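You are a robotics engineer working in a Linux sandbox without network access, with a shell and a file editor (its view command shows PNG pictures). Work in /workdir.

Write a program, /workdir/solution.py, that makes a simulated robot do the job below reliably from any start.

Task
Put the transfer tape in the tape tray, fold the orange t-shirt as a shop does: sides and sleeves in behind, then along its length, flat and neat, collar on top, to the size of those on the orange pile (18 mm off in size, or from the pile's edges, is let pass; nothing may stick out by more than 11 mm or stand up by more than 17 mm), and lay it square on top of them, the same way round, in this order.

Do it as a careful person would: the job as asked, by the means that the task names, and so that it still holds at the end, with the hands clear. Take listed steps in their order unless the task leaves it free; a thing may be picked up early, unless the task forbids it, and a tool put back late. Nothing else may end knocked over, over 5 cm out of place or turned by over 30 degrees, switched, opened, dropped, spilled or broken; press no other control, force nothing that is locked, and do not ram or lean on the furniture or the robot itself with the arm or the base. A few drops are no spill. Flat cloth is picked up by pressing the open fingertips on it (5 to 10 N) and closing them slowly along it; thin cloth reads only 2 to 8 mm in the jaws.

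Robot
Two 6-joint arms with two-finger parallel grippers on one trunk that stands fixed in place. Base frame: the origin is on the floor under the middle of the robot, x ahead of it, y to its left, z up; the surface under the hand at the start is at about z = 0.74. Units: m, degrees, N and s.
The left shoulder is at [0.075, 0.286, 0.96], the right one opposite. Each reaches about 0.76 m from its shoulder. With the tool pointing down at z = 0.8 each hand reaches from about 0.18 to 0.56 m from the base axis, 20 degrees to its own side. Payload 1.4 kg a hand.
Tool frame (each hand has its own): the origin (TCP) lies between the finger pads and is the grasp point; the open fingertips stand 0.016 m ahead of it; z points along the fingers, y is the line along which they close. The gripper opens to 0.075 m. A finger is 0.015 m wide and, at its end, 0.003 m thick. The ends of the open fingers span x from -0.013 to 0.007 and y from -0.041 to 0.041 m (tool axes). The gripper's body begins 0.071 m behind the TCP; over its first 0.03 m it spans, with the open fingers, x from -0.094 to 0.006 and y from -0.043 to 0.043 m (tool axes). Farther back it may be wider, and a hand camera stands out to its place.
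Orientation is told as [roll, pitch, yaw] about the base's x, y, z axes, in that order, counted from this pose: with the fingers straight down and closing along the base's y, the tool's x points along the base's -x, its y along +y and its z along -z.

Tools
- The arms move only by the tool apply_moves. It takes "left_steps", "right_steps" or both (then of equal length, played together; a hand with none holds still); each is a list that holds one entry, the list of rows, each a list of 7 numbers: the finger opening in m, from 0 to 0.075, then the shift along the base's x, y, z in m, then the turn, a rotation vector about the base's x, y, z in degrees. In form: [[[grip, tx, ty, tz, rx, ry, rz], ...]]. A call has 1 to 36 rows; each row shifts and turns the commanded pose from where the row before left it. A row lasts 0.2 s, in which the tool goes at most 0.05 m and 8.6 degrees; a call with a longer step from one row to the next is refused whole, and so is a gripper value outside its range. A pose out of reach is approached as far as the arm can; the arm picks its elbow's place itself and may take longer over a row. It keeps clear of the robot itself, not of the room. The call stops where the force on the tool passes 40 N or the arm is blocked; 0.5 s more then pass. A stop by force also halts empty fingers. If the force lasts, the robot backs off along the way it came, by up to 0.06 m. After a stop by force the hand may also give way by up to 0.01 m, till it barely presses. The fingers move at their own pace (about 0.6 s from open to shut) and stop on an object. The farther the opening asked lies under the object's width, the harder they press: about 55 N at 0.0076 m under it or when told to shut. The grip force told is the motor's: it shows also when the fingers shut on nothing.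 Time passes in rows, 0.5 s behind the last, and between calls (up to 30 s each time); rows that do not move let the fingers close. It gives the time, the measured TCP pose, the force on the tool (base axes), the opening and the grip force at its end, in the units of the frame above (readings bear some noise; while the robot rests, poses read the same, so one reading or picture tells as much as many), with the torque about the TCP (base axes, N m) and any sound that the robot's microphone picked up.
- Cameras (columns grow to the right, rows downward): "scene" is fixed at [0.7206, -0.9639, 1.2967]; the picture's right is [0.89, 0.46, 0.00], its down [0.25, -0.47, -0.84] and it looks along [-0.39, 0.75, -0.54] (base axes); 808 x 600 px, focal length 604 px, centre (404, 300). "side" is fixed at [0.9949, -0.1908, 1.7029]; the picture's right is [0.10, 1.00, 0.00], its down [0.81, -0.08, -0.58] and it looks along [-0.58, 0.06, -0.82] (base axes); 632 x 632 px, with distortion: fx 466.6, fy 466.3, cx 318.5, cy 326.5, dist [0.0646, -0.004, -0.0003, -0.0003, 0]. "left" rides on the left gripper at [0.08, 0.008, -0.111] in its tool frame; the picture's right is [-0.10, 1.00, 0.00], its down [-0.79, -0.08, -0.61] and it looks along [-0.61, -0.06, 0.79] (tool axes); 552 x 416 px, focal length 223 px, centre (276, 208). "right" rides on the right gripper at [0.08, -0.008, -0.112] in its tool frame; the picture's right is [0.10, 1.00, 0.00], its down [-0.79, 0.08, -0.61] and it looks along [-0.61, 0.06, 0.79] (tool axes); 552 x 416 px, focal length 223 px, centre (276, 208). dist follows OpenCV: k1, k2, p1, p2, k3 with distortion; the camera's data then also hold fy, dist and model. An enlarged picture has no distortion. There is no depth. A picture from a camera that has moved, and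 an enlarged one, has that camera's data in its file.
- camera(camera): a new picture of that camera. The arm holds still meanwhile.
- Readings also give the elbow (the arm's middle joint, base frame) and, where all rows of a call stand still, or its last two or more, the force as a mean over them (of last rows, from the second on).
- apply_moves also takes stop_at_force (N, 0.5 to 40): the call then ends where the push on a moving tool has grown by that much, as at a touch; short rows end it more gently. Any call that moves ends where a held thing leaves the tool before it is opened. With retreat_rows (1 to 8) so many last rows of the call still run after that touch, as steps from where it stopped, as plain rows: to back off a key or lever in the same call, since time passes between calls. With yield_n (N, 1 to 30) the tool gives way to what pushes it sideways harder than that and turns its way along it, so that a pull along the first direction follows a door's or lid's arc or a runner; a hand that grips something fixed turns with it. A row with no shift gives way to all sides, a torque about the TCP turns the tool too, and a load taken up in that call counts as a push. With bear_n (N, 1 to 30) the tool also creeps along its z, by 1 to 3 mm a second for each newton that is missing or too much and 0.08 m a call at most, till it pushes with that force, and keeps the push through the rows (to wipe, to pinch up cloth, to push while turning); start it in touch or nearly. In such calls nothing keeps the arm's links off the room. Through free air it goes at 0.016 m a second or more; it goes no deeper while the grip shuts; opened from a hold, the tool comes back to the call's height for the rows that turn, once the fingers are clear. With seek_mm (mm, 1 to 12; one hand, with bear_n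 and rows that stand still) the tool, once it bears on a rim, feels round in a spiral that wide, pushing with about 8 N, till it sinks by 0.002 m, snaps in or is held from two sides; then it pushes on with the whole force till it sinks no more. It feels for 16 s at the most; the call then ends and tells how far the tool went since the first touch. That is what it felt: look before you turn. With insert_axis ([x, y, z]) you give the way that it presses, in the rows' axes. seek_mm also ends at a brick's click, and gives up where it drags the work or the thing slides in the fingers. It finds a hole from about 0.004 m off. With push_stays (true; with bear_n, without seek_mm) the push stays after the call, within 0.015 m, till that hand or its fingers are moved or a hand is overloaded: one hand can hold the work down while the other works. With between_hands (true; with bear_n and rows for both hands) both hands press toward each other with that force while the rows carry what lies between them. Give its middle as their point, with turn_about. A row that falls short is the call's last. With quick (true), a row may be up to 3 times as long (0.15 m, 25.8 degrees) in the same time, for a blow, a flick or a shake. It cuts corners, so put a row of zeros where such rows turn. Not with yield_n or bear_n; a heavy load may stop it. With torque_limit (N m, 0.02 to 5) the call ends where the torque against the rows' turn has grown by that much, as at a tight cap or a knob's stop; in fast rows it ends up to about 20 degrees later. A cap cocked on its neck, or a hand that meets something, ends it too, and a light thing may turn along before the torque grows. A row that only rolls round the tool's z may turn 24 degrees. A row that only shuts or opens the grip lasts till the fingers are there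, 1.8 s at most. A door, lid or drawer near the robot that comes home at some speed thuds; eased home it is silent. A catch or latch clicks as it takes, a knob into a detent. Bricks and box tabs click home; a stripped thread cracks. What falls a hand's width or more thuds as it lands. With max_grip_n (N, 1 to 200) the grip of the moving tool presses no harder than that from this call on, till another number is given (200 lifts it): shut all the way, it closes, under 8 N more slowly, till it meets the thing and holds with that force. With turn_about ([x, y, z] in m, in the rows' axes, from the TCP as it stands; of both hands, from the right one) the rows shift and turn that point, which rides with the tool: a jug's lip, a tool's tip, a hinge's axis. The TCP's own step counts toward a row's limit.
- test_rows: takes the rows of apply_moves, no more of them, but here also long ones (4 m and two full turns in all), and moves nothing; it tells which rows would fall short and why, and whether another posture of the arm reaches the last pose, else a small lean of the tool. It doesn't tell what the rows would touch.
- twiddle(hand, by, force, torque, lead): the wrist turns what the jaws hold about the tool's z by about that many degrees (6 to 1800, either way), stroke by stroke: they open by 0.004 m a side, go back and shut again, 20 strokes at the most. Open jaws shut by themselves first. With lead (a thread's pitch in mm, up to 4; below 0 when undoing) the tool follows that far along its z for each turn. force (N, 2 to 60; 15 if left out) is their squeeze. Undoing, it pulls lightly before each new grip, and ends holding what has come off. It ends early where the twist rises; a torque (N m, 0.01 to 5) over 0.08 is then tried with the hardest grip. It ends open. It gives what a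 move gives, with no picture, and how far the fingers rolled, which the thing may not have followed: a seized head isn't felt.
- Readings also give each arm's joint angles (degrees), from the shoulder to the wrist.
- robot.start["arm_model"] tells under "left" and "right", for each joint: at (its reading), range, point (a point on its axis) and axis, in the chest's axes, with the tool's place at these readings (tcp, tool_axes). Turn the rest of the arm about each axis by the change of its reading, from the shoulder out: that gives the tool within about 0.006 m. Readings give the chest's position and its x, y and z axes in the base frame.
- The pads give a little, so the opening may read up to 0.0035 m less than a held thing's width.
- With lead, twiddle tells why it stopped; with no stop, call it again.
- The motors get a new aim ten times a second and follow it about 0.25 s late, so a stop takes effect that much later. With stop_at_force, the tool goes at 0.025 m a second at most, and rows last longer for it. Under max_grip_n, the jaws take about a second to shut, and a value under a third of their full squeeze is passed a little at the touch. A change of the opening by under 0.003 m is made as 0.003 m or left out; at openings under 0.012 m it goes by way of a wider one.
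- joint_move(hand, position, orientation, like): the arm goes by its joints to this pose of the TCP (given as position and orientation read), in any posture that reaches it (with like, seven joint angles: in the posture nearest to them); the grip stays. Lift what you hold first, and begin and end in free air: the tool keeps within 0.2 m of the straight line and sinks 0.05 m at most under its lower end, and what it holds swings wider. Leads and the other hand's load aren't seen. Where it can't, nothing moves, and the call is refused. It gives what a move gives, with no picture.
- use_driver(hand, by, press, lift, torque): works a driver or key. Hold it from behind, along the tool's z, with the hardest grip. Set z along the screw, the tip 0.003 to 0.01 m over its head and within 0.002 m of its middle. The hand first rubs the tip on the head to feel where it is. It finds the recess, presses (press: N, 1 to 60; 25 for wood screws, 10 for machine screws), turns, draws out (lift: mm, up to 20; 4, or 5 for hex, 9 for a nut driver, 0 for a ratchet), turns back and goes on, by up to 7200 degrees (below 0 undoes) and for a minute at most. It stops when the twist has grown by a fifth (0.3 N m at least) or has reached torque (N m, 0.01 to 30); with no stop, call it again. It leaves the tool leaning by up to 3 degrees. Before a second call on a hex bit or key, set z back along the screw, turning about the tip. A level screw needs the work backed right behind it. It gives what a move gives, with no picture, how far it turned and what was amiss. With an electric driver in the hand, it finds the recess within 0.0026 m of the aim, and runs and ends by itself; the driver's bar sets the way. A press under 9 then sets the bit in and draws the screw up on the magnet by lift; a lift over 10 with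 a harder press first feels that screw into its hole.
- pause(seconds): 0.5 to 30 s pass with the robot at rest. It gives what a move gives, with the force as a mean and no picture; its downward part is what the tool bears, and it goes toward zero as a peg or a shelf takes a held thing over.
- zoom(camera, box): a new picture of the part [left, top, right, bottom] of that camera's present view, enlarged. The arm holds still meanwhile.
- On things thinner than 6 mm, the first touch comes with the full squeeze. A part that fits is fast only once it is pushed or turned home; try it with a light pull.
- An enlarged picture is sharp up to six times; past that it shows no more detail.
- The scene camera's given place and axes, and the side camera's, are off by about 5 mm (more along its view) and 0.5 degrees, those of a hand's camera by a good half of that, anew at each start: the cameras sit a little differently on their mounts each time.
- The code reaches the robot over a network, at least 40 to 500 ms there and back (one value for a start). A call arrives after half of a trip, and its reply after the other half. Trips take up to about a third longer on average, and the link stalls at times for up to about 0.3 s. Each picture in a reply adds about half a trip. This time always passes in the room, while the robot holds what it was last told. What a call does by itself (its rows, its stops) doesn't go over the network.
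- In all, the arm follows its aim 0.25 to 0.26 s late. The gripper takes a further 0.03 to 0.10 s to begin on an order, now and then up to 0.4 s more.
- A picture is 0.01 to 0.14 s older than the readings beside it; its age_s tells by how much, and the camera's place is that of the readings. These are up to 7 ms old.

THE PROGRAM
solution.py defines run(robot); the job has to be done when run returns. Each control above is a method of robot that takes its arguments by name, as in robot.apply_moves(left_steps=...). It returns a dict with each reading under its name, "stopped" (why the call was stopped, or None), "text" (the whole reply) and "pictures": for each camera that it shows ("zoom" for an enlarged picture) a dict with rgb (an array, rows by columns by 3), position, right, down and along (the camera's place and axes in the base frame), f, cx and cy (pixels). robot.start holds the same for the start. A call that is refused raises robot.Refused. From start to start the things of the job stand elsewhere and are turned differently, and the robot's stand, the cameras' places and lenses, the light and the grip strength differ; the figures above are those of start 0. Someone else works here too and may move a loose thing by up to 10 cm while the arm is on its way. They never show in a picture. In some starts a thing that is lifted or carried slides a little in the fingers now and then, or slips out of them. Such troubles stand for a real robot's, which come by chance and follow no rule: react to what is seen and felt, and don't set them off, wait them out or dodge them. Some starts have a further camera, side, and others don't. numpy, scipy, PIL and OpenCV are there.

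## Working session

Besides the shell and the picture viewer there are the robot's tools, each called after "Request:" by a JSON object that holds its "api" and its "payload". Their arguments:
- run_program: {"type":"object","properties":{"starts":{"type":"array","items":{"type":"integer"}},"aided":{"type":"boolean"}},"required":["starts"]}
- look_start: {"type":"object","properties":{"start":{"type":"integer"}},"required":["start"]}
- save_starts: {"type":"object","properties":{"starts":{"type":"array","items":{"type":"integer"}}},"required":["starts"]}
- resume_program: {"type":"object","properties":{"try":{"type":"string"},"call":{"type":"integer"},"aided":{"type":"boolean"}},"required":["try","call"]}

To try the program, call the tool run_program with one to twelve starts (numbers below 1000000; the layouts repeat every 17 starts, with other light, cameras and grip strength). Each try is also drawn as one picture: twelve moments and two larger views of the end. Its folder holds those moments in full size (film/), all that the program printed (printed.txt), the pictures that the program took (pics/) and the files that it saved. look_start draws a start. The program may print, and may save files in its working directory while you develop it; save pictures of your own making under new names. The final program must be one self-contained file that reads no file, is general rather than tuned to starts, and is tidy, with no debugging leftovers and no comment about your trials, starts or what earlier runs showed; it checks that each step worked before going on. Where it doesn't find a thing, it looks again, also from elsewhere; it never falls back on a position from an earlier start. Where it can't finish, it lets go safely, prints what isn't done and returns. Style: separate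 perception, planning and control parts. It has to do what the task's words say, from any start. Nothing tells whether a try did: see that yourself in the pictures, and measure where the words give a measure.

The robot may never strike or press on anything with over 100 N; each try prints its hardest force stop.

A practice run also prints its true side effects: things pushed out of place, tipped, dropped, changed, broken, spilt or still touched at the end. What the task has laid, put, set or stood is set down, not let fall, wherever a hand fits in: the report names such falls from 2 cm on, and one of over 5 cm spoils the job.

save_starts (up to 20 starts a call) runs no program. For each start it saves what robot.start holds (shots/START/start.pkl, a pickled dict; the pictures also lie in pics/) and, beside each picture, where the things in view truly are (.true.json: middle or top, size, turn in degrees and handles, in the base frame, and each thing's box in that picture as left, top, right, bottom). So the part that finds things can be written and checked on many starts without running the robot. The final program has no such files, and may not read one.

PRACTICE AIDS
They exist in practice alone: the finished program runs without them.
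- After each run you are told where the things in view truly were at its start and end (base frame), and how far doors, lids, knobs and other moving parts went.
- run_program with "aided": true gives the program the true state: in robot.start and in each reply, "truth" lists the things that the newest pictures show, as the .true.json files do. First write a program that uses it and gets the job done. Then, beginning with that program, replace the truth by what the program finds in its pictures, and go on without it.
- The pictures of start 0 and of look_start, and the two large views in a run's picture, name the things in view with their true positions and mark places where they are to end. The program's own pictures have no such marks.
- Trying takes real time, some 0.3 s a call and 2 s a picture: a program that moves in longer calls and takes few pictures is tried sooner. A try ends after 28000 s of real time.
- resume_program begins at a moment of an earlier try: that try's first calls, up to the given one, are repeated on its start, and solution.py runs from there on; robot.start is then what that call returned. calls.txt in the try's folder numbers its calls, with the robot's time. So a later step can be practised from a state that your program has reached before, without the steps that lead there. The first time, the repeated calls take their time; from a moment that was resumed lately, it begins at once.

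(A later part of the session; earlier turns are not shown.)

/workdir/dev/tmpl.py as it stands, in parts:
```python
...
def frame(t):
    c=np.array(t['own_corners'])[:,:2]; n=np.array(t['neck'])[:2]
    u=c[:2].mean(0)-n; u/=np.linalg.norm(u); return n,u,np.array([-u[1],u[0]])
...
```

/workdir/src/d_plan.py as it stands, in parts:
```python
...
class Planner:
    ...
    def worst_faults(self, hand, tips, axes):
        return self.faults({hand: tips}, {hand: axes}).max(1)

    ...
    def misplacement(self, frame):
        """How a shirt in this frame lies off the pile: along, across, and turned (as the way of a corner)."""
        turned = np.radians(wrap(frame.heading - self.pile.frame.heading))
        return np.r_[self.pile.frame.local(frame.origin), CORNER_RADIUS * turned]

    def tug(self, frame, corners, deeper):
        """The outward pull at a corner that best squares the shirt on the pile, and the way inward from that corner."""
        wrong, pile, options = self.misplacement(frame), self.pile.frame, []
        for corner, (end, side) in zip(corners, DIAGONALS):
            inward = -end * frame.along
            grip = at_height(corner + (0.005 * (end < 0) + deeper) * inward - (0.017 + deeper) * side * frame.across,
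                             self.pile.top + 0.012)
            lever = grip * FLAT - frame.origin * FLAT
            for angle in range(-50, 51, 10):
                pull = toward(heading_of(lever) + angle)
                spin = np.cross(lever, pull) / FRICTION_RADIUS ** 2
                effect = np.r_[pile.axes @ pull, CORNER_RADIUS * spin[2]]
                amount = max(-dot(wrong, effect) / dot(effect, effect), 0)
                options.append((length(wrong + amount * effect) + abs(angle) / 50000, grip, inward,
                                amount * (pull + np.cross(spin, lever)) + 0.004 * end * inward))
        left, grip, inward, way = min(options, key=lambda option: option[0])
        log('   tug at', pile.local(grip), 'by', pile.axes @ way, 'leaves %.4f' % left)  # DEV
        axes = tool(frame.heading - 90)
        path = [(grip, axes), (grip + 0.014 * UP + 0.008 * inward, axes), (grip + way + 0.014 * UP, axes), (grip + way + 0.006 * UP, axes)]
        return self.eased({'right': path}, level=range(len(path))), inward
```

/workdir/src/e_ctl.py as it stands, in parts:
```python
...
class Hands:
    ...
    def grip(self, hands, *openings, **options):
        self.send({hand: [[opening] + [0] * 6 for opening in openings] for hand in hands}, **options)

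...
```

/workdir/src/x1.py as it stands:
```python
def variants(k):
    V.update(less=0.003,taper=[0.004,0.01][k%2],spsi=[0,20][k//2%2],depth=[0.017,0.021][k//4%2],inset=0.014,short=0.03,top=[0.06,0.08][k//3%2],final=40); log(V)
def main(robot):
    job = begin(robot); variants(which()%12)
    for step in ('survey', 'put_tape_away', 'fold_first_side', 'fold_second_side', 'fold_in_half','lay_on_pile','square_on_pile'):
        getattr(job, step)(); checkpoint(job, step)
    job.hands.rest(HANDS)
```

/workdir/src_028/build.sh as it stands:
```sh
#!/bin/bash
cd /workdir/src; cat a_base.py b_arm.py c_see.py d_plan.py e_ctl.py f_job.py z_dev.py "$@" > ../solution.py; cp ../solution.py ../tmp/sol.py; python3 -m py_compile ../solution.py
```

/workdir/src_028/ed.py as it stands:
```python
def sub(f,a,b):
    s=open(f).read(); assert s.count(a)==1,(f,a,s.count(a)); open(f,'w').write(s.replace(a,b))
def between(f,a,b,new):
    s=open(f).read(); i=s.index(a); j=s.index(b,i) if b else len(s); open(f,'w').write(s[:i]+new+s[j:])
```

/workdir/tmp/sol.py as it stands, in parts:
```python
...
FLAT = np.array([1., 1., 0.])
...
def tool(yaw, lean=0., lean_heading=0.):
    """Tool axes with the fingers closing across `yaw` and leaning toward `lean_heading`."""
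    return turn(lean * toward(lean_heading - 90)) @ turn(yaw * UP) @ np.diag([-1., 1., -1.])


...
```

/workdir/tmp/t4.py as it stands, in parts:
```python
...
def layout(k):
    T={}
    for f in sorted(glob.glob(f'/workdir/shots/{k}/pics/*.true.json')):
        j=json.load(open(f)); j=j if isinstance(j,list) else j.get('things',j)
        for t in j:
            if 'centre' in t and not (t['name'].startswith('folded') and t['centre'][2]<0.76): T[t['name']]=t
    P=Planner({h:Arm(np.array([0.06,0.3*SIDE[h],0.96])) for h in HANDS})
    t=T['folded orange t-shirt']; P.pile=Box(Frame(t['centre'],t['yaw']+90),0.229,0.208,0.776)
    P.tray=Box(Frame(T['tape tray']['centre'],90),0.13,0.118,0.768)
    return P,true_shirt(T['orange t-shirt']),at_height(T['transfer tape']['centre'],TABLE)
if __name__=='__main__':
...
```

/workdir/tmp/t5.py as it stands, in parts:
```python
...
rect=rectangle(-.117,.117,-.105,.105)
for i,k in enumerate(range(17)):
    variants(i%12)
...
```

```bash
cd /workdir/src; sed -i "s/T\['tape tray'\]\['centre'\]/T.get('tape tray',{'centre':[0.5,0.5,0]})['centre']/; s/T\['transfer tape'\]\['centre'\]/T.get('transfer tape',{'centre':[0.55,-0.3,0]})['centre']/" ../tmp/t4.py; sed -i 's/enumerate(range(17))/enumerate(range(8,17))/' ../tmp/t5.py; python3 ../tmp/t5.py | tr -d ','
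```

```text
8 -6 0.0[0 0 0 18 5 1] 0.0[14 7 1 7 4 1] 0.0[10 7 0 18 10 1] 0.0[0 0 0] 0.0[1 0 0] 0.0[0 0 0] 0.0[0 0 0] 0.3[29 11 15] 3.2s
9 -7 0.0[0 0 0 21 5 2] 0.0[14 7 1 8 4 2] 0.0[10 7 0 20 12 1] 0.0[0 0 0] 0.1[2 0 0] 0.0[0 0 0] 0.0[0 0 0] 0.0[0 0 0] 3.0s
10 -0 0.0[0 0 0 12 2 0] 0.0[14 8 1 6 4 2] 0.0[10 7 0 17 8 1] 0.0[1 6 1] 0.1[11 2 9] 0.0[0 0 0] 0.0[0 0 0] 0.4[42 23 30] 2.7s
11 -1 0.0[0 0 0 14 2 1] 0.0[14 8 1 6 4 2] 0.0[10 7 0 17 8 1] 0.0[5 7 1] 0.4[15 2 15] 0.0[0 0 0] 0.0[0 0 0] 0.4[42 26 32] 2.5s
12 -360 0.0[0 0 0 8 1 0] 0.0[22 9 1 3 4 2] 0.0[16 7 0 14 5 0] 0.0[2 9 0] 0.0[0 0 0] 0.0[20 0 2] 0.0[0 0 0] 0.0[0 0 0] 2.5s
13 -360 0.0[0 0 0 8 1 0] 0.0[22 9 1 3 4 2] 0.0[16 7 0 14 5 0] 0.0[3 9 0] 0.0[0 0 0] 0.0[24 2 2] 0.0[0 0 0] 0.0[0 0 0] 2.5s
14 -5 0.1[0 0 0 31 7 5] 0.0[14 7 1 8 4 2] 0.0[10 7 0 22 13 1] 0.0[0 0 0] 0.0[0 0 0] 0.0[0 0 0] 0.0[0 0 0] 0.2[32 23 14] 2.6s
15 -360 0.0[0 0 0 8 1 0] 0.0[22 9 1 3 4 2] 0.0[16 7 0 14 5 0] 0.0[4 10 0] 0.0[0 0 0] 0.1[17 3 1] 0.0[0 0 0] 0.0[0 0 0] 2.4s
16 -360 0.0[0 0 0 3 1 0] 0.0[22 9 1 3 4 2] 0.0[16 7 0 14 5 0] 0.0[1 8 1] 0.1[11 4 9] 0.0[0 0 0] 0.0[0 0 0] 0.4[42 17 33] 2.6s
```

```bash
cd /workdir/src; python3 - <<'E'
from ed import *
sub('d_plan.py','''            lever = grip * FLAT - frame.origin * FLAT
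''','''            lever = (grip - frame.origin) * FLAT
            awkward = min(self.worst_faults('right', grip[None], axes[None])[0], 20) * 0.00015
''')
sub('d_plan.py','+ abs(angle) / 50000, grip','+ abs(angle) / 50000 + awkward, grip')
sub('d_plan.py','''        wrong, pile, options = self.misplacement(frame), self.pile.frame, []
''','''        wrong, pile, axes, options = self.misplacement(frame), self.pile.frame, tool(frame.heading - 90), []
''')
sub('d_plan.py','''        axes = tool(frame.heading - 90)
        path = [(grip''','''        path = [(grip''')
E
./build.sh x1.py; python3 ../tmp/t5.py | head -2
```

```text
8 -6 0.0[0, 0, 0, 18, 5, 1] 0.0[14, 7, 1, 7, 4, 1] 0.0[10, 7, 0, 18, 10, 1] 0.0[0, 0, 0] 0.0[1, 0, 0] 0.0[0, 0, 0] 0.0[0, 0, 0] 0.3[29, 11, 15] 3.1s
9 -7 0.0[0, 0, 0, 21, 5, 2] 0.0[14, 7, 1, 8, 4, 2] 0.0[10, 7, 0, 20, 12, 1] 0.0[0, 0, 0] 0.1[2, 0, 0] 0.0[0, 0, 0] 0.0[0, 0, 0] 0.0[0, 0, 0] 2.9s
```

Request:
{"api": "run_program", "payload": {"starts": [324,325,326,327,328,329,330,331,332,333,334,335], "aided": true}}

```text
start 324: the program ran to its end; ended at 626 s after 442 calls; force stops 0; side effects: none; picture: runs/031_start324/film.png
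truly, at the start (base frame, m): transfer tape middle [0.598, -0.54, 0.75], turned -159.0 degrees; tape tray top [0.5, 0.35, 0.744], turned -90.0 degrees; orange t-shirt middle [0.428, -0.033, 0.742], its own corners (two of the hem, then the upper outer ends) [[0.699, -0.198, 0.742], [0.675, 0.166, 0.743], [0.283, 0.233, 0.743], [0.32, -0.315, 0.742]], the middle of its top edge [0.204, -0.047, 0.742], 100% lying open; folded orange t-shirt middle [0.317, -0.503, 0.771], turned -100.0 degrees; folded orange t-shirt middle [0.314, -0.517, 0.75], turned -103.0 degrees; tape tray middle [0.5, 0.35, 0.754], turned -90.0 degrees
truly, at the end (base frame, m): transfer tape middle [0.496, 0.35, 0.754], turned -55.0 degrees; orange t-shirt middle [0.304, -0.51, 0.792], its own corners (two of the hem, then the upper outer ends) [[0.444, -0.477, 0.794], [0.422, -0.579, 0.793], [0.333, -0.522, 0.786], [0.295, -0.537, 0.797]], the middle of its top edge [0.409, -0.516, 0.787], 30% lying open; folded orange t-shirt middle [0.314, -0.503, 0.771], turned -99.0 degrees; folded orange t-shirt middle [0.312, -0.518, 0.75], turned -102.0 degrees; tape tray middle [0.5, 0.35, 0.754], turned -90.0 degrees

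start 325: the program ran to its end; ended at 363 s after 216 calls; force stops 0; side effects: none; picture: runs/031_start325/film.png
truly, at the start (base frame, m): transfer tape middle [0.535, -0.489, 0.75], turned 7.0 degrees; tape tray top [0.5, 0.3, 0.744], turned -90.0 degrees; orange t-shirt middle [0.409, -0.115, 0.742], its own corners (two of the hem, then the upper outer ends) [[0.66, -0.309, 0.742], [0.677, 0.056, 0.743], [0.295, 0.165, 0.743], [0.27, -0.383, 0.743]], the middle of its top edge [0.185, -0.104, 0.742], 100% lying open; folded orange t-shirt middle [0.33, -0.535, 0.771], turned -100.0 degrees; folded orange t-shirt middle [0.327, -0.55, 0.75], turned -102.0 degrees; tape tray middle [0.5, 0.3, 0.754], turned -90.0 degrees
truly, at the end (base frame, m): transfer tape middle [0.497, 0.3, 0.754], turned 111.0 degrees; tape tray top [0.5, 0.3, 0.744], turned -90.0 degrees; orange t-shirt middle [0.43, -0.045, 0.747], its own corners (two of the hem, then the upper outer ends) [[0.535, 0.171, 0.748], [0.596, 0.14, 0.758], [0.305, -0.086, 0.756], [0.421, -0.183, 0.746]], the middle of its top edge [0.315, -0.222, 0.742], 48% lying open; tape tray middle [0.5, 0.3, 0.754], turned -90.0 degrees; folded orange t-shirt middle [0.33, -0.535, 0.771], turned -100.0 degrees; folded orange t-shirt middle [0.327, -0.55, 0.75], turned -102.0 degrees
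truly, parts that move: blue mailer tuck flap turns from 90 (shut) to 0 (open) degrees: -0 at the start, -0 to -0 on the way, -0 at the end

start 326: the program ran to its end; ended at 248 s after 172 calls; force stops 0; side effects: none; picture: runs/031_start326/film.png
truly, at the start (base frame, m): transfer tape middle [0.529, -0.421, 0.75], turned -23.0 degrees; tape tray top [0.5, 0.45, 0.744], turned -90.0 degrees; orange t-shirt middle [0.429, 0.049, 0.742], its own corners (two of the hem, then the upper outer ends) [[0.678, -0.147, 0.742], [0.698, 0.217, 0.743], [0.318, 0.331, 0.743], [0.287, -0.217, 0.743]], the middle of its top edge [0.205, 0.062, 0.742], 100% lying open; folded orange t-shirt middle [0.318, -0.399, 0.771], turned -82.0 degrees; folded orange t-shirt middle [0.32, -0.402, 0.75], turned -85.0 degrees; tape tray middle [0.5, 0.45, 0.754], turned -90.0 degrees
truly, at the end (base frame, m): transfer tape middle [0.495, 0.451, 0.754], turned 89.0 degrees; tape tray top [0.5, 0.45, 0.744], turned -90.0 degrees; orange t-shirt middle [0.335, 0.0, 0.746], its own corners (two of the hem, then the upper outer ends) [[0.258, 0.27, 0.748], [0.469, 0.21, 0.742], [0.537, -0.108, 0.743], [0.367, -0.102, 0.751]], the middle of its top edge [0.28, -0.213, 0.742], 74% lying open; folded orange t-shirt middle [0.318, -0.399, 0.771], turned -82.0 degrees; folded orange t-shirt middle [0.32, -0.402, 0.75], turned -85.0 degrees; tape tray middle [0.5, 0.45, 0.754], turned -90.0 degrees
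truly, parts that move: blue mailer tuck flap turns from 90 (shut) to 0 (open) degrees: -0 at the start, -0 to -0 on the way, -0 at the end

start 327: the program ran to its end; ended at 453 s after 324 calls; force stops 0; side effects: none; picture: runs/031_start327/film.png
truly, at the start (base frame, m): transfer tape middle [0.505, -0.285, 0.75], turned -176.0 degrees; tape tray top [0.55, 0.35, 0.744], turned -90.0 degrees; orange t-shirt middle [0.415, -0.042, 0.742], its own corners (two of the hem, then the upper outer ends) [[0.678, -0.219, 0.742], [0.671, 0.145, 0.743], [0.283, 0.229, 0.743], [0.294, -0.319, 0.743]], the middle of its top edge [0.191, -0.047, 0.742], 100% lying open; folded orange t-shirt middle [0.359, -0.536, 0.771], turned -88.0 degrees; folded orange t-shirt middle [0.357, -0.544, 0.75], turned -91.0 degrees; tape tray middle [0.55, 0.35, 0.754], turned -90.0 degrees
truly, at the end (base frame, m): transfer tape middle [0.541, 0.348, 0.754], turned -97.0 degrees; tape tray top [0.55, 0.35, 0.744], turned -90.0 degrees; orange t-shirt middle [0.344, -0.537, 0.793], its own corners (two of the hem, then the upper outer ends) [[0.466, -0.507, 0.798], [0.464, -0.543, 0.792], [0.377, -0.563, 0.791], [0.367, -0.6, 0.795]], the middle of its top edge [0.455, -0.544, 0.794], 25% lying open; folded orange t-shirt middle [0.359, -0.536, 0.771], turned -88.0 degrees; folded orange t-shirt middle [0.357, -0.544, 0.75], turned -91.0 degrees; tape tray middle [0.55, 0.35, 0.754], turned -90.0 degrees

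start 328: the program ran to its end; ended at 238 s after 183 calls; force stops 0; side effects: none; picture: runs/031_start328/film.png
truly, at the start (base frame, m): transfer tape middle [0.646, -0.336, 0.75], turned 9.0 degrees; tape tray top [0.5, 0.45, 0.744], turned -90.0 degrees; orange t-shirt middle [0.438, 0.077, 0.742], its own corners (two of the hem, then the upper outer ends) [[0.689, -0.117, 0.742], [0.706, 0.247, 0.743], [0.324, 0.357, 0.743], [0.298, -0.191, 0.743]], the middle of its top edge [0.214, 0.088, 0.742], 100% lying open; folded orange t-shirt middle [0.312, -0.408, 0.771], turned -77.0 degrees; folded orange t-shirt middle [0.315, -0.409, 0.75], turned -80.0 degrees; tape tray middle [0.5, 0.45, 0.754], turned -90.0 degrees
truly, at the end (base frame, m): transfer tape middle [0.497, 0.453, 0.754], turned 104.0 degrees; tape tray top [0.5, 0.45, 0.744], turned -90.0 degrees; orange t-shirt middle [0.294, -0.003, 0.747], its own corners (two of the hem, then the upper outer ends) [[0.266, 0.256, 0.747], [0.341, 0.248, 0.759], [0.237, -0.123, 0.757], [0.356, -0.128, 0.745]], the middle of its top edge [0.293, -0.225, 0.742], 53% lying open; folded orange t-shirt middle [0.312, -0.408, 0.771], turned -77.0 degrees; folded orange t-shirt middle [0.315, -0.409, 0.75], turned -80.0 degrees

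start 329: the program ran to its end; ended at 272 s after 183 calls; force stops 0; side effects: none; picture: runs/031_start329/film.png
truly, at the start (base frame, m): transfer tape middle [0.664, -0.461, 0.75], turned -137.0 degrees; tape tray top [0.55, 0.3, 0.744], turned -90.0 degrees; orange t-shirt middle [0.412, -0.116, 0.742], its own corners (two of the hem, then the upper outer ends) [[0.684, -0.28, 0.742], [0.658, 0.084, 0.743], [0.266, 0.149, 0.742], [0.305, -0.398, 0.743]], the middle of its top edge [0.188, -0.131, 0.742], 100% lying open; folded orange t-shirt middle [0.391, -0.541, 0.771], turned -69.0 degrees; folded orange t-shirt middle [0.394, -0.545, 0.75], turned -72.0 degrees; tape tray middle [0.55, 0.3, 0.754], turned -90.0 degrees
truly, at the end (base frame, m): transfer tape middle [0.543, 0.296, 0.754], turned -46.0 degrees; tape tray top [0.55, 0.3, 0.744], turned -90.0 degrees; orange t-shirt middle [0.288, -0.077, 0.746], its own corners (two of the hem, then the upper outer ends) [[0.269, 0.178, 0.75], [0.315, 0.181, 0.757], [0.228, -0.197, 0.758], [0.359, -0.205, 0.746]], the middle of its top edge [0.297, -0.298, 0.742], 51% lying open; folded orange t-shirt middle [0.391, -0.541, 0.771], turned -69.0 degrees; folded orange t-shirt middle [0.394, -0.545, 0.75], turned -72.0 degrees

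start 330: the program ran to its end; ended at 341 s after 235 calls; force stops 0; side effects: none; picture: runs/031_start330/film.png
truly, at the start (base frame, m): transfer tape middle [0.439, -0.358, 0.75], turned -157.0 degrees; tape tray top [0.5, 0.3, 0.744], turned -90.0 degrees; orange t-shirt middle [0.418, -0.103, 0.742], its own corners (two of the hem, then the upper outer ends) [[0.674, -0.29, 0.742], [0.681, 0.074, 0.743], [0.297, 0.174, 0.743], [0.286, -0.375, 0.743]], the middle of its top edge [0.194, -0.099, 0.742], 100% lying open; tape tray middle [0.5, 0.3, 0.754], turned -90.0 degrees; folded orange t-shirt middle [0.32, -0.545, 0.771], turned -82.0 degrees; folded orange t-shirt middle [0.322, -0.548, 0.75], turned -85.0 degrees
truly, at the end (base frame, m): transfer tape middle [0.498, 0.296, 0.754], turned -68.0 degrees; tape tray top [0.5, 0.3, 0.744], turned -90.0 degrees; orange t-shirt middle [0.371, -0.2, 0.757], its own corners (two of the hem, then the upper outer ends) [[0.443, -0.032, 0.752], [0.507, -0.072, 0.754], [0.349, -0.212, 0.768], [0.342, -0.193, 0.745]], the middle of its top edge [0.382, -0.27, 0.783], 32% lying open; tape tray middle [0.5, 0.3, 0.754], turned -90.0 degrees; folded orange t-shirt middle [0.32, -0.545, 0.771], turned -82.0 degrees; mailer leaflet middle [0.821, -0.02, 0.873], turned 90.0 degrees; folded orange t-shirt middle [0.322, -0.548, 0.75], turned -85.0 degrees

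start 331: the program ran to its end; ended at 480 s after 352 calls; force stops 0; side effects: none; picture: runs/031_start331/film.png
truly, at the start (base frame, m): transfer tape middle [0.535, -0.358, 0.75], turned -86.0 degrees; tape tray top [0.55, 0.5, 0.744], turned -90.0 degrees; orange t-shirt middle [0.475, 0.08, 0.742], its own corners (two of the hem, then the upper outer ends) [[0.741, -0.094, 0.742], [0.728, 0.271, 0.743], [0.339, 0.35, 0.743], [0.357, -0.199, 0.743]], the middle of its top edge [0.251, 0.072, 0.742], 100% lying open; folded orange t-shirt middle [0.322, -0.356, 0.771], turned -84.0 degrees; folded orange t-shirt middle [0.325, -0.36, 0.75], turned -86.0 degrees; tape tray middle [0.55, 0.5, 0.754], turned -90.0 degrees
truly, at the end (base frame, m): transfer tape middle [0.541, 0.496, 0.754], turned 20.0 degrees; tape tray top [0.55, 0.5, 0.744], turned -90.0 degrees; orange t-shirt middle [0.308, -0.357, 0.793], its own corners (two of the hem, then the upper outer ends) [[0.434, -0.287, 0.791], [0.436, -0.389, 0.791], [0.32, -0.355, 0.786], [0.255, -0.342, 0.789]], the middle of its top edge [0.415, -0.349, 0.788], 29% lying open; folded orange t-shirt middle [0.32, -0.356, 0.771], turned -83.0 degrees; folded orange t-shirt middle [0.323, -0.36, 0.75], turned -86.0 degrees; tape tray middle [0.55, 0.5, 0.754], turned -90.0 degrees
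truly, parts that move: blue mailer tuck flap turns from 90 (shut) to 0 (open) degrees: -0 at the start, -0 to -0 on the way, -0 at the end

start 332: the program ran to its end; ended at 556 s after 336 calls; force stops 0; side effects: none; picture: runs/031_start332/film.png
truly, at the start (base frame, m): transfer tape middle [0.56, -0.242, 0.75], turned 8.0 degrees; tape tray top [0.5, 0.5, 0.744], turned -90.0 degrees; orange t-shirt middle [0.417, 0.114, 0.742], its own corners (two of the hem, then the upper outer ends) [[0.688, -0.051, 0.742], [0.665, 0.313, 0.743], [0.273, 0.38, 0.743], [0.308, -0.167, 0.743]], the middle of its top edge [0.193, 0.1, 0.742], 100% lying open; folded orange t-shirt middle [0.347, -0.329, 0.771], turned -95.0 degrees; folded orange t-shirt middle [0.344, -0.342, 0.75], turned -98.0 degrees; tape tray middle [0.5, 0.5, 0.754], turned -90.0 degrees
truly, at the end (base frame, m): transfer tape middle [0.493, 0.498, 0.754], turned 104.0 degrees; orange t-shirt middle [0.336, -0.339, 0.796], its own corners (two of the hem, then the upper outer ends) [[0.453, -0.341, 0.789], [0.433, -0.364, 0.794], [0.325, -0.382, 0.793], [0.362, -0.396, 0.803]], the middle of its top edge [0.459, -0.329, 0.793], 25% lying open; folded orange t-shirt middle [0.347, -0.329, 0.771], turned -95.0 degrees; folded orange t-shirt middle [0.344, -0.342, 0.75], turned -98.0 degrees; tape tray middle [0.5, 0.5, 0.754], turned -90.0 degrees

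start 333: the program ran to its end; ended at 555 s after 368 calls; force stops 0; side effects: none; picture: runs/031_start333/film.png
truly, at the start (base frame, m): transfer tape middle [0.537, -0.424, 0.75], turned -27.0 degrees; tape tray top [0.5, 0.4, 0.744], turned -90.0 degrees; orange t-shirt middle [0.416, 0.002, 0.742], its own corners (two of the hem, then the upper outer ends) [[0.653, -0.209, 0.742], [0.695, 0.153, 0.743], [0.322, 0.289, 0.743], [0.259, -0.256, 0.743]], the middle of its top edge [0.194, 0.028, 0.742], 100% lying open; tape tray middle [0.5, 0.4, 0.754], turned -90.0 degrees; folded orange t-shirt middle [0.291, -0.441, 0.771], turned -93.0 degrees; folded orange t-shirt middle [0.289, -0.453, 0.75], turned -96.0 degrees
truly, at the end (base frame, m): transfer tape middle [0.495, 0.398, 0.754], turned 79.0 degrees; tape tray top [0.5, 0.4, 0.744], turned -90.0 degrees; orange t-shirt middle [0.282, -0.448, 0.793], its own corners (two of the hem, then the upper outer ends) [[0.418, -0.44, 0.784], [0.404, -0.493, 0.799], [0.301, -0.394, 0.794], [0.28, -0.515, 0.798]], the middle of its top edge [0.386, -0.474, 0.793], 27% lying open; folded orange t-shirt middle [0.291, -0.441, 0.771], turned -94.0 degrees; folded orange t-shirt middle [0.289, -0.453, 0.75], turned -96.0 degrees; tape tray middle [0.5, 0.4, 0.754], turned -90.0 degrees
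truly, parts that move: blue mailer tuck flap turns from 90 (shut) to 0 (open) degrees: -0 at the start, -0 to -0 on the way, -0 at the end

start 334: the program ran to its end; ended at 367 s after 261 calls; force stops 0; side effects: none; picture: runs/031_start334/film.png
truly, at the start (base frame, m): transfer tape middle [0.533, -0.294, 0.75], turned 25.0 degrees; tape tray top [0.5, 0.5, 0.744], turned -90.0 degrees; orange t-shirt middle [0.422, 0.114, 0.742], its own corners (two of the hem, then the upper outer ends) [[0.7, -0.04, 0.742], [0.661, 0.323, 0.743], [0.267, 0.373, 0.743], [0.325, -0.172, 0.743]], the middle of its top edge [0.199, 0.09, 0.742], 100% lying open; folded orange t-shirt middle [0.288, -0.376, 0.771], turned -90.0 degrees; folded orange t-shirt middle [0.285, -0.384, 0.75], turned -92.0 degrees; tape tray middle [0.5, 0.5, 0.754], turned -90.0 degrees
truly, at the end (base frame, m): transfer tape middle [0.497, 0.499, 0.754], turned 132.0 degrees; tape tray top [0.5, 0.5, 0.744], turned -90.0 degrees; orange t-shirt middle [0.383, -0.068, 0.754], its own corners (two of the hem, then the upper outer ends) [[0.42, 0.056, 0.758], [0.456, 0.031, 0.756], [0.417, -0.102, 0.749], [0.447, -0.073, 0.753]], the middle of its top edge [0.429, -0.032, 0.771], 25% lying open; folded orange t-shirt middle [0.288, -0.376, 0.771], turned -90.0 degrees; folded orange t-shirt middle [0.285, -0.384, 0.75], turned -92.0 degrees; tape tray middle [0.5, 0.5, 0.754], turned -90.0 degrees; mailer leaflet middle [0.821, 0.18, 0.873], turned 90.0 degrees

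start 335: the program ran to its end; ended at 436 s after 290 calls; force stops 0; side effects: none; picture: runs/031_start335/film.png
truly, at the start (base frame, m): transfer tape middle [0.655, -0.387, 0.75], turned 60.0 degrees; tape tray top [0.55, 0.35, 0.744], turned -90.0 degrees; orange t-shirt middle [0.466, -0.048, 0.742], its own corners (two of the hem, then the upper outer ends) [[0.723, -0.234, 0.742], [0.728, 0.13, 0.743], [0.344, 0.228, 0.743], [0.335, -0.32, 0.743]], the middle of its top edge [0.242, -0.044, 0.742], 100% lying open; folded orange t-shirt middle [0.41, -0.479, 0.771], turned -91.0 degrees; folded orange t-shirt middle [0.408, -0.489, 0.75], turned -93.0 degrees; tape tray middle [0.55, 0.35, 0.754], turned -90.0 degrees
truly, at the end (base frame, m): transfer tape middle [0.541, 0.347, 0.754], turned 155.0 degrees; tape tray top [0.55, 0.35, 0.744], turned -90.0 degrees; orange t-shirt middle [0.39, -0.479, 0.792], its own corners (two of the hem, then the upper outer ends) [[0.525, -0.435, 0.789], [0.524, -0.497, 0.794], [0.397, -0.436, 0.797], [0.38, -0.533, 0.795]], the middle of its top edge [0.494, -0.509, 0.792], 29% lying open; folded orange t-shirt middle [0.41, -0.48, 0.771], turned -91.0 degrees; folded orange t-shirt middle [0.408, -0.489, 0.75], turned -93.0 degrees; tape tray middle [0.55, 0.35, 0.754], turned -90.0 degrees
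truly, parts that move: blue mailer tuck flap turns from 90 (shut) to 0 (open) degrees: -0 at the start, -0 to -0 on the way, -0 at the end
```

```bash
cd /workdir; ls runs | tail -15; for s in 325 326 328 329 330 334; do echo "=== $s"; tail -n 14 runs/031_start$s/log.txt | cut -c1-220; done
```

```text
028_start323
029_start312
030_start312
031_start324
031_start325
031_start326
031_start327
031_start328
031_start329
031_start330
031_start331
031_start332
031_start333
031_start334
031_start335
=== 325
    getattr(job, step)(); checkpoint(job, step)
    ~~~~~~~~~~~~~~~~~~^^
  File "solution.py", line 1465, in fold_in_half
    self.handle(self.see_strip, self.fold_collar, self.slide_into_place(self.see_strip, self.planner.strip_slide))
                                                  ~~~~~~~~~~~~~~~~~~~~~^^^^^^^^^^^^^^^^^^^^^^^^^^^^^^^^^^^^^^^^^^
  File "solution.py", line 1395, in slide_into_place
    cloth = see()
  File "solution.py", line 1342, in see_strip
    strip = self.see_cloth(folded_outline(half, half), {'left': (0.32, 0), 'right': (0.05, 0)},
                           lambda frame, outline, views: measure_strip(frame, outline, views, half))
  File "solution.py", line 1329, in see_cloth
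    raise Trouble('the shirt does not lie as it should')
<run_path>.Trouble: the shirt does not lie as it should

=== 326
    self.handle(self.see_open_side, self.fold_side)
    ~~~~~~~~~~~^^^^^^^^^^^^^^^^^^^^^^^^^^^^^^^^^^^^
  File "solution.py", line 1367, in handle
    return act(see() if attempt or not cloth else cloth, attempt)
               ~~~^^
  File "solution.py", line 1336, in see_open_side
    return self.see_cloth(folded_outline(left=half), {'left': (0.36, -0.01), 'right': (0.12, -0.03)},
           ~~~~~~~~~~~~~~^^^^^^^^^^^^^^^^^^^^^^^^^^^^^^^^^^^^^^^^^^^^^^^^^^^^^^^^^^^^^^^^^^^^^^^^^^^^
                          lambda frame, outline, views: measure_open_side(frame, outline, half))
                          ^^^^^^^^^^^^^^^^^^^^^^^^^^^^^^^^^^^^^^^^^^^^^^^^^^^^^^^^^^^^^^^^^^^^^^
  File "solution.py", line 1329, in see_cloth
    raise Trouble('the shirt does not lie as it should')
<run_path>.Trouble: the shirt does not lie as it should

=== 328
                                                  ~~~~~~~~~~~~~~~~~~~~~^^^^^^^^^^^^^^^^^^^^^^^^^^^^^^^^^^^^^^^^^^
  File "solution.py", line 1394, in slide_into_place
    self.shirt = goal = self.handle(see, slide, cloth)
                        ~~~~~~~~~~~^^^^^^^^^^^^^^^^^^^
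  File "solution.py", line 1367, in handle
    return act(see() if attempt or not cloth else cloth, attempt)
               ~~~^^
  File "solution.py", line 1342, in see_strip
    strip = self.see_cloth(folded_outline(half, half), {'left': (0.32, 0), 'right': (0.05, 0)},
                           lambda frame, outline, views: measure_strip(frame, outline, views, half))
  File "solution.py", line 1329, in see_cloth
    raise Trouble('the shirt does not lie as it should')
<run_path>.Trouble: the shirt does not lie as it should

=== 329
                                                  ~~~~~~~~~~~~~~~~~~~~~^^^^^^^^^^^^^^^^^^^^^^^^^^^^^^^^^^^^^^^^^^
  File "solution.py", line 1394, in slide_into_place
    self.shirt = goal = self.handle(see, slide, cloth)
                        ~~~~~~~~~~~^^^^^^^^^^^^^^^^^^^
  File "solution.py", line 1367, in handle
    return act(see() if attempt or not cloth else cloth, attempt)
               ~~~^^
  File "solution.py", line 1342, in see_strip
    strip = self.see_cloth(folded_outline(half, half), {'left': (0.32, 0), 'right': (0.05, 0)},
                           lambda frame, outline, views: measure_strip(frame, outline, views, half))
  File "solution.py", line 1329, in see_cloth
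    raise Trouble('the shirt does not lie as it should')
<run_path>.Trouble: the shirt does not lie as it should

=== 330
    ~~~~~~~~~~~~~~~~~~^^
  File "solution.py", line 1465, in fold_in_half
    self.handle(self.see_strip, self.fold_collar, self.slide_into_place(self.see_strip, self.planner.strip_slide))
    ~~~~~~~~~~~^^^^^^^^^^^^^^^^^^^^^^^^^^^^^^^^^^^^^^^^^^^^^^^^^^^^^^^^^^^^^^^^^^^^^^^^^^^^^^^^^^^^^^^^^^^^^^^^^^^
  File "solution.py", line 1367, in handle
    return act(see() if attempt or not cloth else cloth, attempt)
               ~~~^^
  File "solution.py", line 1342, in see_strip
    strip = self.see_cloth(folded_outline(half, half), {'left': (0.32, 0), 'right': (0.05, 0)},
                           lambda frame, outline, views: measure_strip(frame, outline, views, half))
  File "solution.py", line 1329, in see_cloth
    raise Trouble('the shirt does not lie as it should')
<run_path>.Trouble: the shirt does not lie as it should

=== 334
    ~~~~~~~~~~~~~~~~~~^^
  File "solution.py", line 1465, in fold_in_half
    self.handle(self.see_strip, self.fold_collar, self.slide_into_place(self.see_strip, self.planner.strip_slide))
    ~~~~~~~~~~~^^^^^^^^^^^^^^^^^^^^^^^^^^^^^^^^^^^^^^^^^^^^^^^^^^^^^^^^^^^^^^^^^^^^^^^^^^^^^^^^^^^^^^^^^^^^^^^^^^^
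  File "solution.py", line 1367, in handle
    return act(see() if attempt or not cloth else cloth, attempt)
               ~~~^^
  File "solution.py", line 1342, in see_strip
    strip = self.see_cloth(folded_outline(half, half), {'left': (0.32, 0), 'right': (0.05, 0)},
                           lambda frame, outline, views: measure_strip(frame, outline, views, half))
  File "solution.py", line 1329, in see_cloth
    raise Trouble('the shirt does not lie as it should')
<run_path>.Trouble: the shirt does not lie as it should
```

```bash
cd /workdir/src; wc -l *.py; cat a_base.py b_arm.py
```

```text
  152 a_base.py
   85 b_arm.py
  468 c_see.py
  289 d_plan.py
  177 e_ctl.py
    4 ed.py
  309 f_job.py
   46 off.py
    7 x1.py
   29 x2.py
   30 x3.py
   81 z_dev.py
 1677 total
"""Puts the transfer tape in its tray, shop-folds the orange t-shirt and lays it on the pile.

Everything is measured with the two hand cameras.  The arms' own errors are first found
from pictures of the flat shirt, so that all places below are true places in the base frame.
A hand's pose is a pair: the point between its fingertips and the matrix of its tool axes.
"""
from collections import namedtuple
from contextlib import suppress
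from itertools import product

import cv2
import numpy as np
from scipy.optimize import least_squares
from scipy.sparse import diags, kron
from scipy.spatial.transform import Rotation, Slerp

HANDS = ('left', 'right')
SIDE = {'left': 1, 'right': -1}
UP = np.array([0., 0., 1.])
FLAT = np.array([1., 1., 0.])
TABLE = 0.74
CLOTH = TABLE + 0.002

# Half of the flat shirt's outline, from the back of the neck: (toward the hem, sideways).
HALF_SHIRT = np.array([[0, 0], [-0.002, 0.025], [-0.008, 0.045], [-0.017, 0.058], [-0.004, 0.072],
                       [0.029, 0.157], [0.094, 0.273], [0.106, 0.282], [0.204, 0.221],
                       [0.191, 0.184], [0.484, 0.1825]])
COLLAR_POINT, SHOULDER_IN, SHOULDER_OUT, SLEEVE_TOP, SLEEVE_TIP, CUFF_END, ARMPIT, HEM = HALF_SHIRT[3:]
MIRROR = np.array([1, -1])
SHIRT = np.vstack([HALF_SHIRT * MIRROR, HALF_SHIRT[:0:-1]])
# The corners of a folded shirt: right end of the fold, both ends of the hem, left end of the fold.
DIAGONALS = np.array([[-1, -1], [1, -1], [1, 1], [-1, 1]])
CORNER_RADIUS = 0.14
ROLL_HEIGHT = 0.02
TRAY_HEIGHT = 0.028

V = {}  # DEV
Box = namedtuple('Box', 'frame length width top shape', defaults=[None])


class Trouble(Exception):
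    """A step cannot be finished."""


class Mishap(Trouble):
    """A try at a step has failed, but the step may be tried anew."""


# ---------------------------------------------------------------- geometry

def dot(a, b):
    return (a * b).sum(-1)


def length(a):
    return np.linalg.norm(a, axis=-1)


def unit(a):
    return a / np.maximum(length(a), 1e-9)[..., None]


def wrap(degrees):
    return (degrees + 180) % 360 - 180


def heading_of(vector):
    return np.degrees(np.arctan2(vector[..., 1], vector[..., 0]))


def toward(heading):
    return np.array([np.cos(np.radians(heading)), np.sin(np.radians(heading)), 0.])


def at_height(point, z):
    return np.array([point[0], point[1], z])


def turn(rotation_vector):
    return Rotation.from_rotvec(rotation_vector, degrees=True).as_matrix()


def turn_between(first, second):
    return Rotation.from_matrix(second @ first.T).as_rotvec(degrees=True)


def tool(yaw, lean=0., lean_heading=0.):
    """Tool axes with the fingers closing across `yaw` and leaning toward `lean_heading`."""
    return turn(lean * toward(lean_heading - 90)) @ turn(yaw * UP) @ np.diag([-1., 1., -1.])


def rectangle(back, front, right, left):
    return np.array([[back, right], [front, right], [front, left], [back, left]])


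def nearest_side(points, polygon):
    """Signed distance of points from a counterclockwise polygon, and the nearest side's normal."""
    sides = np.roll(polygon, -1, 0) - polygon
    offsets = points[:, None] - polygon
    offsets = offsets - np.clip(dot(offsets, sides) / dot(sides, sides), 0, 1)[..., None] * sides
    nearest = length(offsets).argmin(1)
    offsets = offsets[np.arange(len(points)), nearest]
    normals = unit(sides[nearest, ::-1] * [1, -1])
    return length(offsets) * np.sign(dot(offsets, normals)), normals


def outside(points, box):
    """How far points lie outside a box's footprint; below zero within it."""
    beyond = np.abs(box.frame.local(points)) - np.array([box.length, box.width]) / 2
    return length(np.maximum(beyond, 0)) + np.minimum(beyond.max(-1), 0)


def rim(polygon, count=12):
    """Points all along a polygon's sides."""
    return np.linspace(polygon, np.roll(polygon, -1, 0), count, endpoint=False).reshape(-1, 2)


def corners_of(shape):
    """The points of a shape that lie farthest toward its four corners, in the order of DIAGONALS."""
    return shape[(shape @ DIAGONALS.T).argmax(0)]


def shoulder_at(v):
    return np.array([np.interp(abs(v), HALF_SHIRT[:8, 1], HALF_SHIRT[:8, 0]), v])


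def folded_outline(right=None, left=None):
    """The shirt's outline with its sides folded in at these distances from its middle."""
    def half(fold):
        return HALF_SHIRT if fold is None else np.vstack([HALF_SHIRT[:5], shoulder_at(fold), [HEM[0], fold]])

    return np.vstack([half(right) * MIRROR, half(left)[:0:-1]])


class Frame:
    """A place on the table, with `along` in its heading and `across` to the left of that."""

    def __init__(self, origin, heading):
        self.origin, self.heading = at_height(origin, CLOTH), float(heading)
        self.along, self.across = toward(heading), toward(heading + 90)
        self.axes = np.array([self.along, self.across])

    def at(self, u, v=0.):
        return self.origin + u * self.along + v * self.across

    def world(self, points):
        return self.origin + np.asarray(points) @ self.axes

    def local(self, points):
        return (points - self.origin) @ self.axes.T


# ---------------------------------------------------------------- the arms' build

FINGERTIP = np.array([-0.002, 0, 0.016])
WRIST = np.array([-0.044, 0, -0.166]) - FINGERTIP
CAMERA = np.array([0.08, 0, -0.112]) - FINGERTIP
UPPER_ARM, FOREARM, WRIST_LINK, SHOULDER_OFFSET = 0.2636, 0.2525, 0.074, 0.02
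HAND_BALLS = np.array([[-0.02, 0, -0.035], [-0.075, 0.028, -0.088], [-0.075, -0.028, -0.088],
                       [-0.015, 0.028, -0.088], [-0.015, -0.028, -0.088], [-0.044, 0, -0.13],
                       [0.08, 0, -0.115], [0.035, 0, -0.13]]) - FINGERTIP
BALL_RADII = np.array([0.025, 0.025, 0.025, 0.025, 0.025, 0.033, 0.023, 0.012,
                       0.036, 0.04, 0.04, 0.035, 0.035, 0.04])
# An arm's errors: joint zeros and sag (degrees), camera shift (mm), camera turn (degrees), base shift (mm).
USUAL_ERRORS = np.array([0, -2.7, 1.8, 0, 0, 0, 0, 1.2, -2, 5.5, 2, 5, 0, -2, 1.5, 0, 0, 0, 0, 0, -6.])
ERROR_SPREAD = np.array([0.5, 1.5, 1.5, 5, 2, 3, 1, 1, 1, 2, 2, 3, 3, 3, 3, 0.4, 0.4, 0.4, 25, 3, 5])


class Arm:
    """One arm's geometry, and the errors between its readings and its true poses."""

    def __init__(self, base):
        self.base = base
        self.errors = USUAL_ERRORS

    def joints(self, tips, axes):
        """Points and axes of the six joints, for a stack of poses."""
        fingers = axes[..., 2]
        wrist = tips + axes @ WRIST
        out = unit((wrist - self.base) * FLAT)
        hinge = np.cross(UP, out)
        swivel = unit(np.cross(hinge, fingers))
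        knuckle = wrist - WRIST_LINK * np.cross(swivel, hinge)
        shoulder = self.base + SHOULDER_OFFSET * out
        span = np.clip(length(knuckle - shoulder), 0.03, UPPER_ARM + FOREARM - 1e-3)[:, None]
        line = unit(knuckle - shoulder)
        foot = (UPPER_ARM ** 2 - FOREARM ** 2 + span ** 2) / (2 * span)
        elbow = shoulder + foot * line + np.sqrt(UPPER_ARM ** 2 - foot ** 2) * np.cross(line, hinge)
        return (np.stack([self.base + 0 * out, shoulder, elbow, knuckle, wrist, wrist], 1),
                np.stack([UP + 0 * out, hinge, hinge, hinge, swivel, fingers], 1))

    def posture(self, tips, axes):
        """How far poses go beyond the arm's range (about degrees), and balls that enclose it."""
        points, pivots = self.joints(tips, axes)
        _, shoulder, elbow, knuckle, wrist, _ = points.transpose(1, 0, 2)
        hinge, swivel, fingers = pivots[:, 1], pivots[:, 4], pivots[:, 5]

        def angle(first, second, about):
            return np.degrees(np.arctan2(dot(np.cross(first, second), about), dot(first, second)))

        span = length(knuckle - shoulder)
        beyond = np.c_[500 * (span - 0.5), 500 * (0.12 - span),
                       np.abs(angle(knuckle - elbow, wrist - knuckle, hinge) - 13.9 - self.errors[3]) - 82,
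                       np.abs(np.degrees(np.arcsin(dot(fingers, hinge)))) - 75,
                       np.abs(angle(swivel, axes[..., 0], fingers)) - 110]
        hand = tips[:, None] + np.einsum('kij,bj->kbi', axes, HAND_BALLS)
        links = np.stack([wrist, wrist - 0.068 * swivel, knuckle, 0.7 * knuckle + 0.3 * elbow,
                          0.35 * knuckle + 0.65 * elbow, elbow], 1)
        return beyond, np.concatenate([hand, links], 1)

    def chain(self, reading):
        """The joints' points and axes at a read pose, and how the hand's weight loads them."""
        tip, axes = reading
        points, pivots = (part[0] for part in self.joints(tip[None], axes[None]))
        return points, pivots, dot(pivots, np.cross(tip - 0.116 * axes[:, 2] - points, -UP)) / 0.3

    def true_pose(self, reading):
        rotation, shift = displacement(self.chain(reading), self.errors)
        return rotation @ reading[0] + shift, rotation @ reading[1]

    def reading_for(self, pose):
        reading = pose
        for _ in range(4):
            rotation, shift = displacement(self.chain(reading), self.errors)
            reading = (pose[0] - shift) @ rotation, rotation.T @ pose[1]
        return reading


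def displacement(chain, errors):
    """The rotation and shift that lead from the hand as it is read to the true one."""
    points, pivots, loads = chain
    rotation, shift = np.eye(3), errors[18:] / 1000
    for point, step in zip(points, turn(pivots * (errors[:6] + loads * errors[6:12])[:, None])):
        rotation, shift = rotation @ step, shift + rotation @ (point - step @ point)
    return rotation, shift
```

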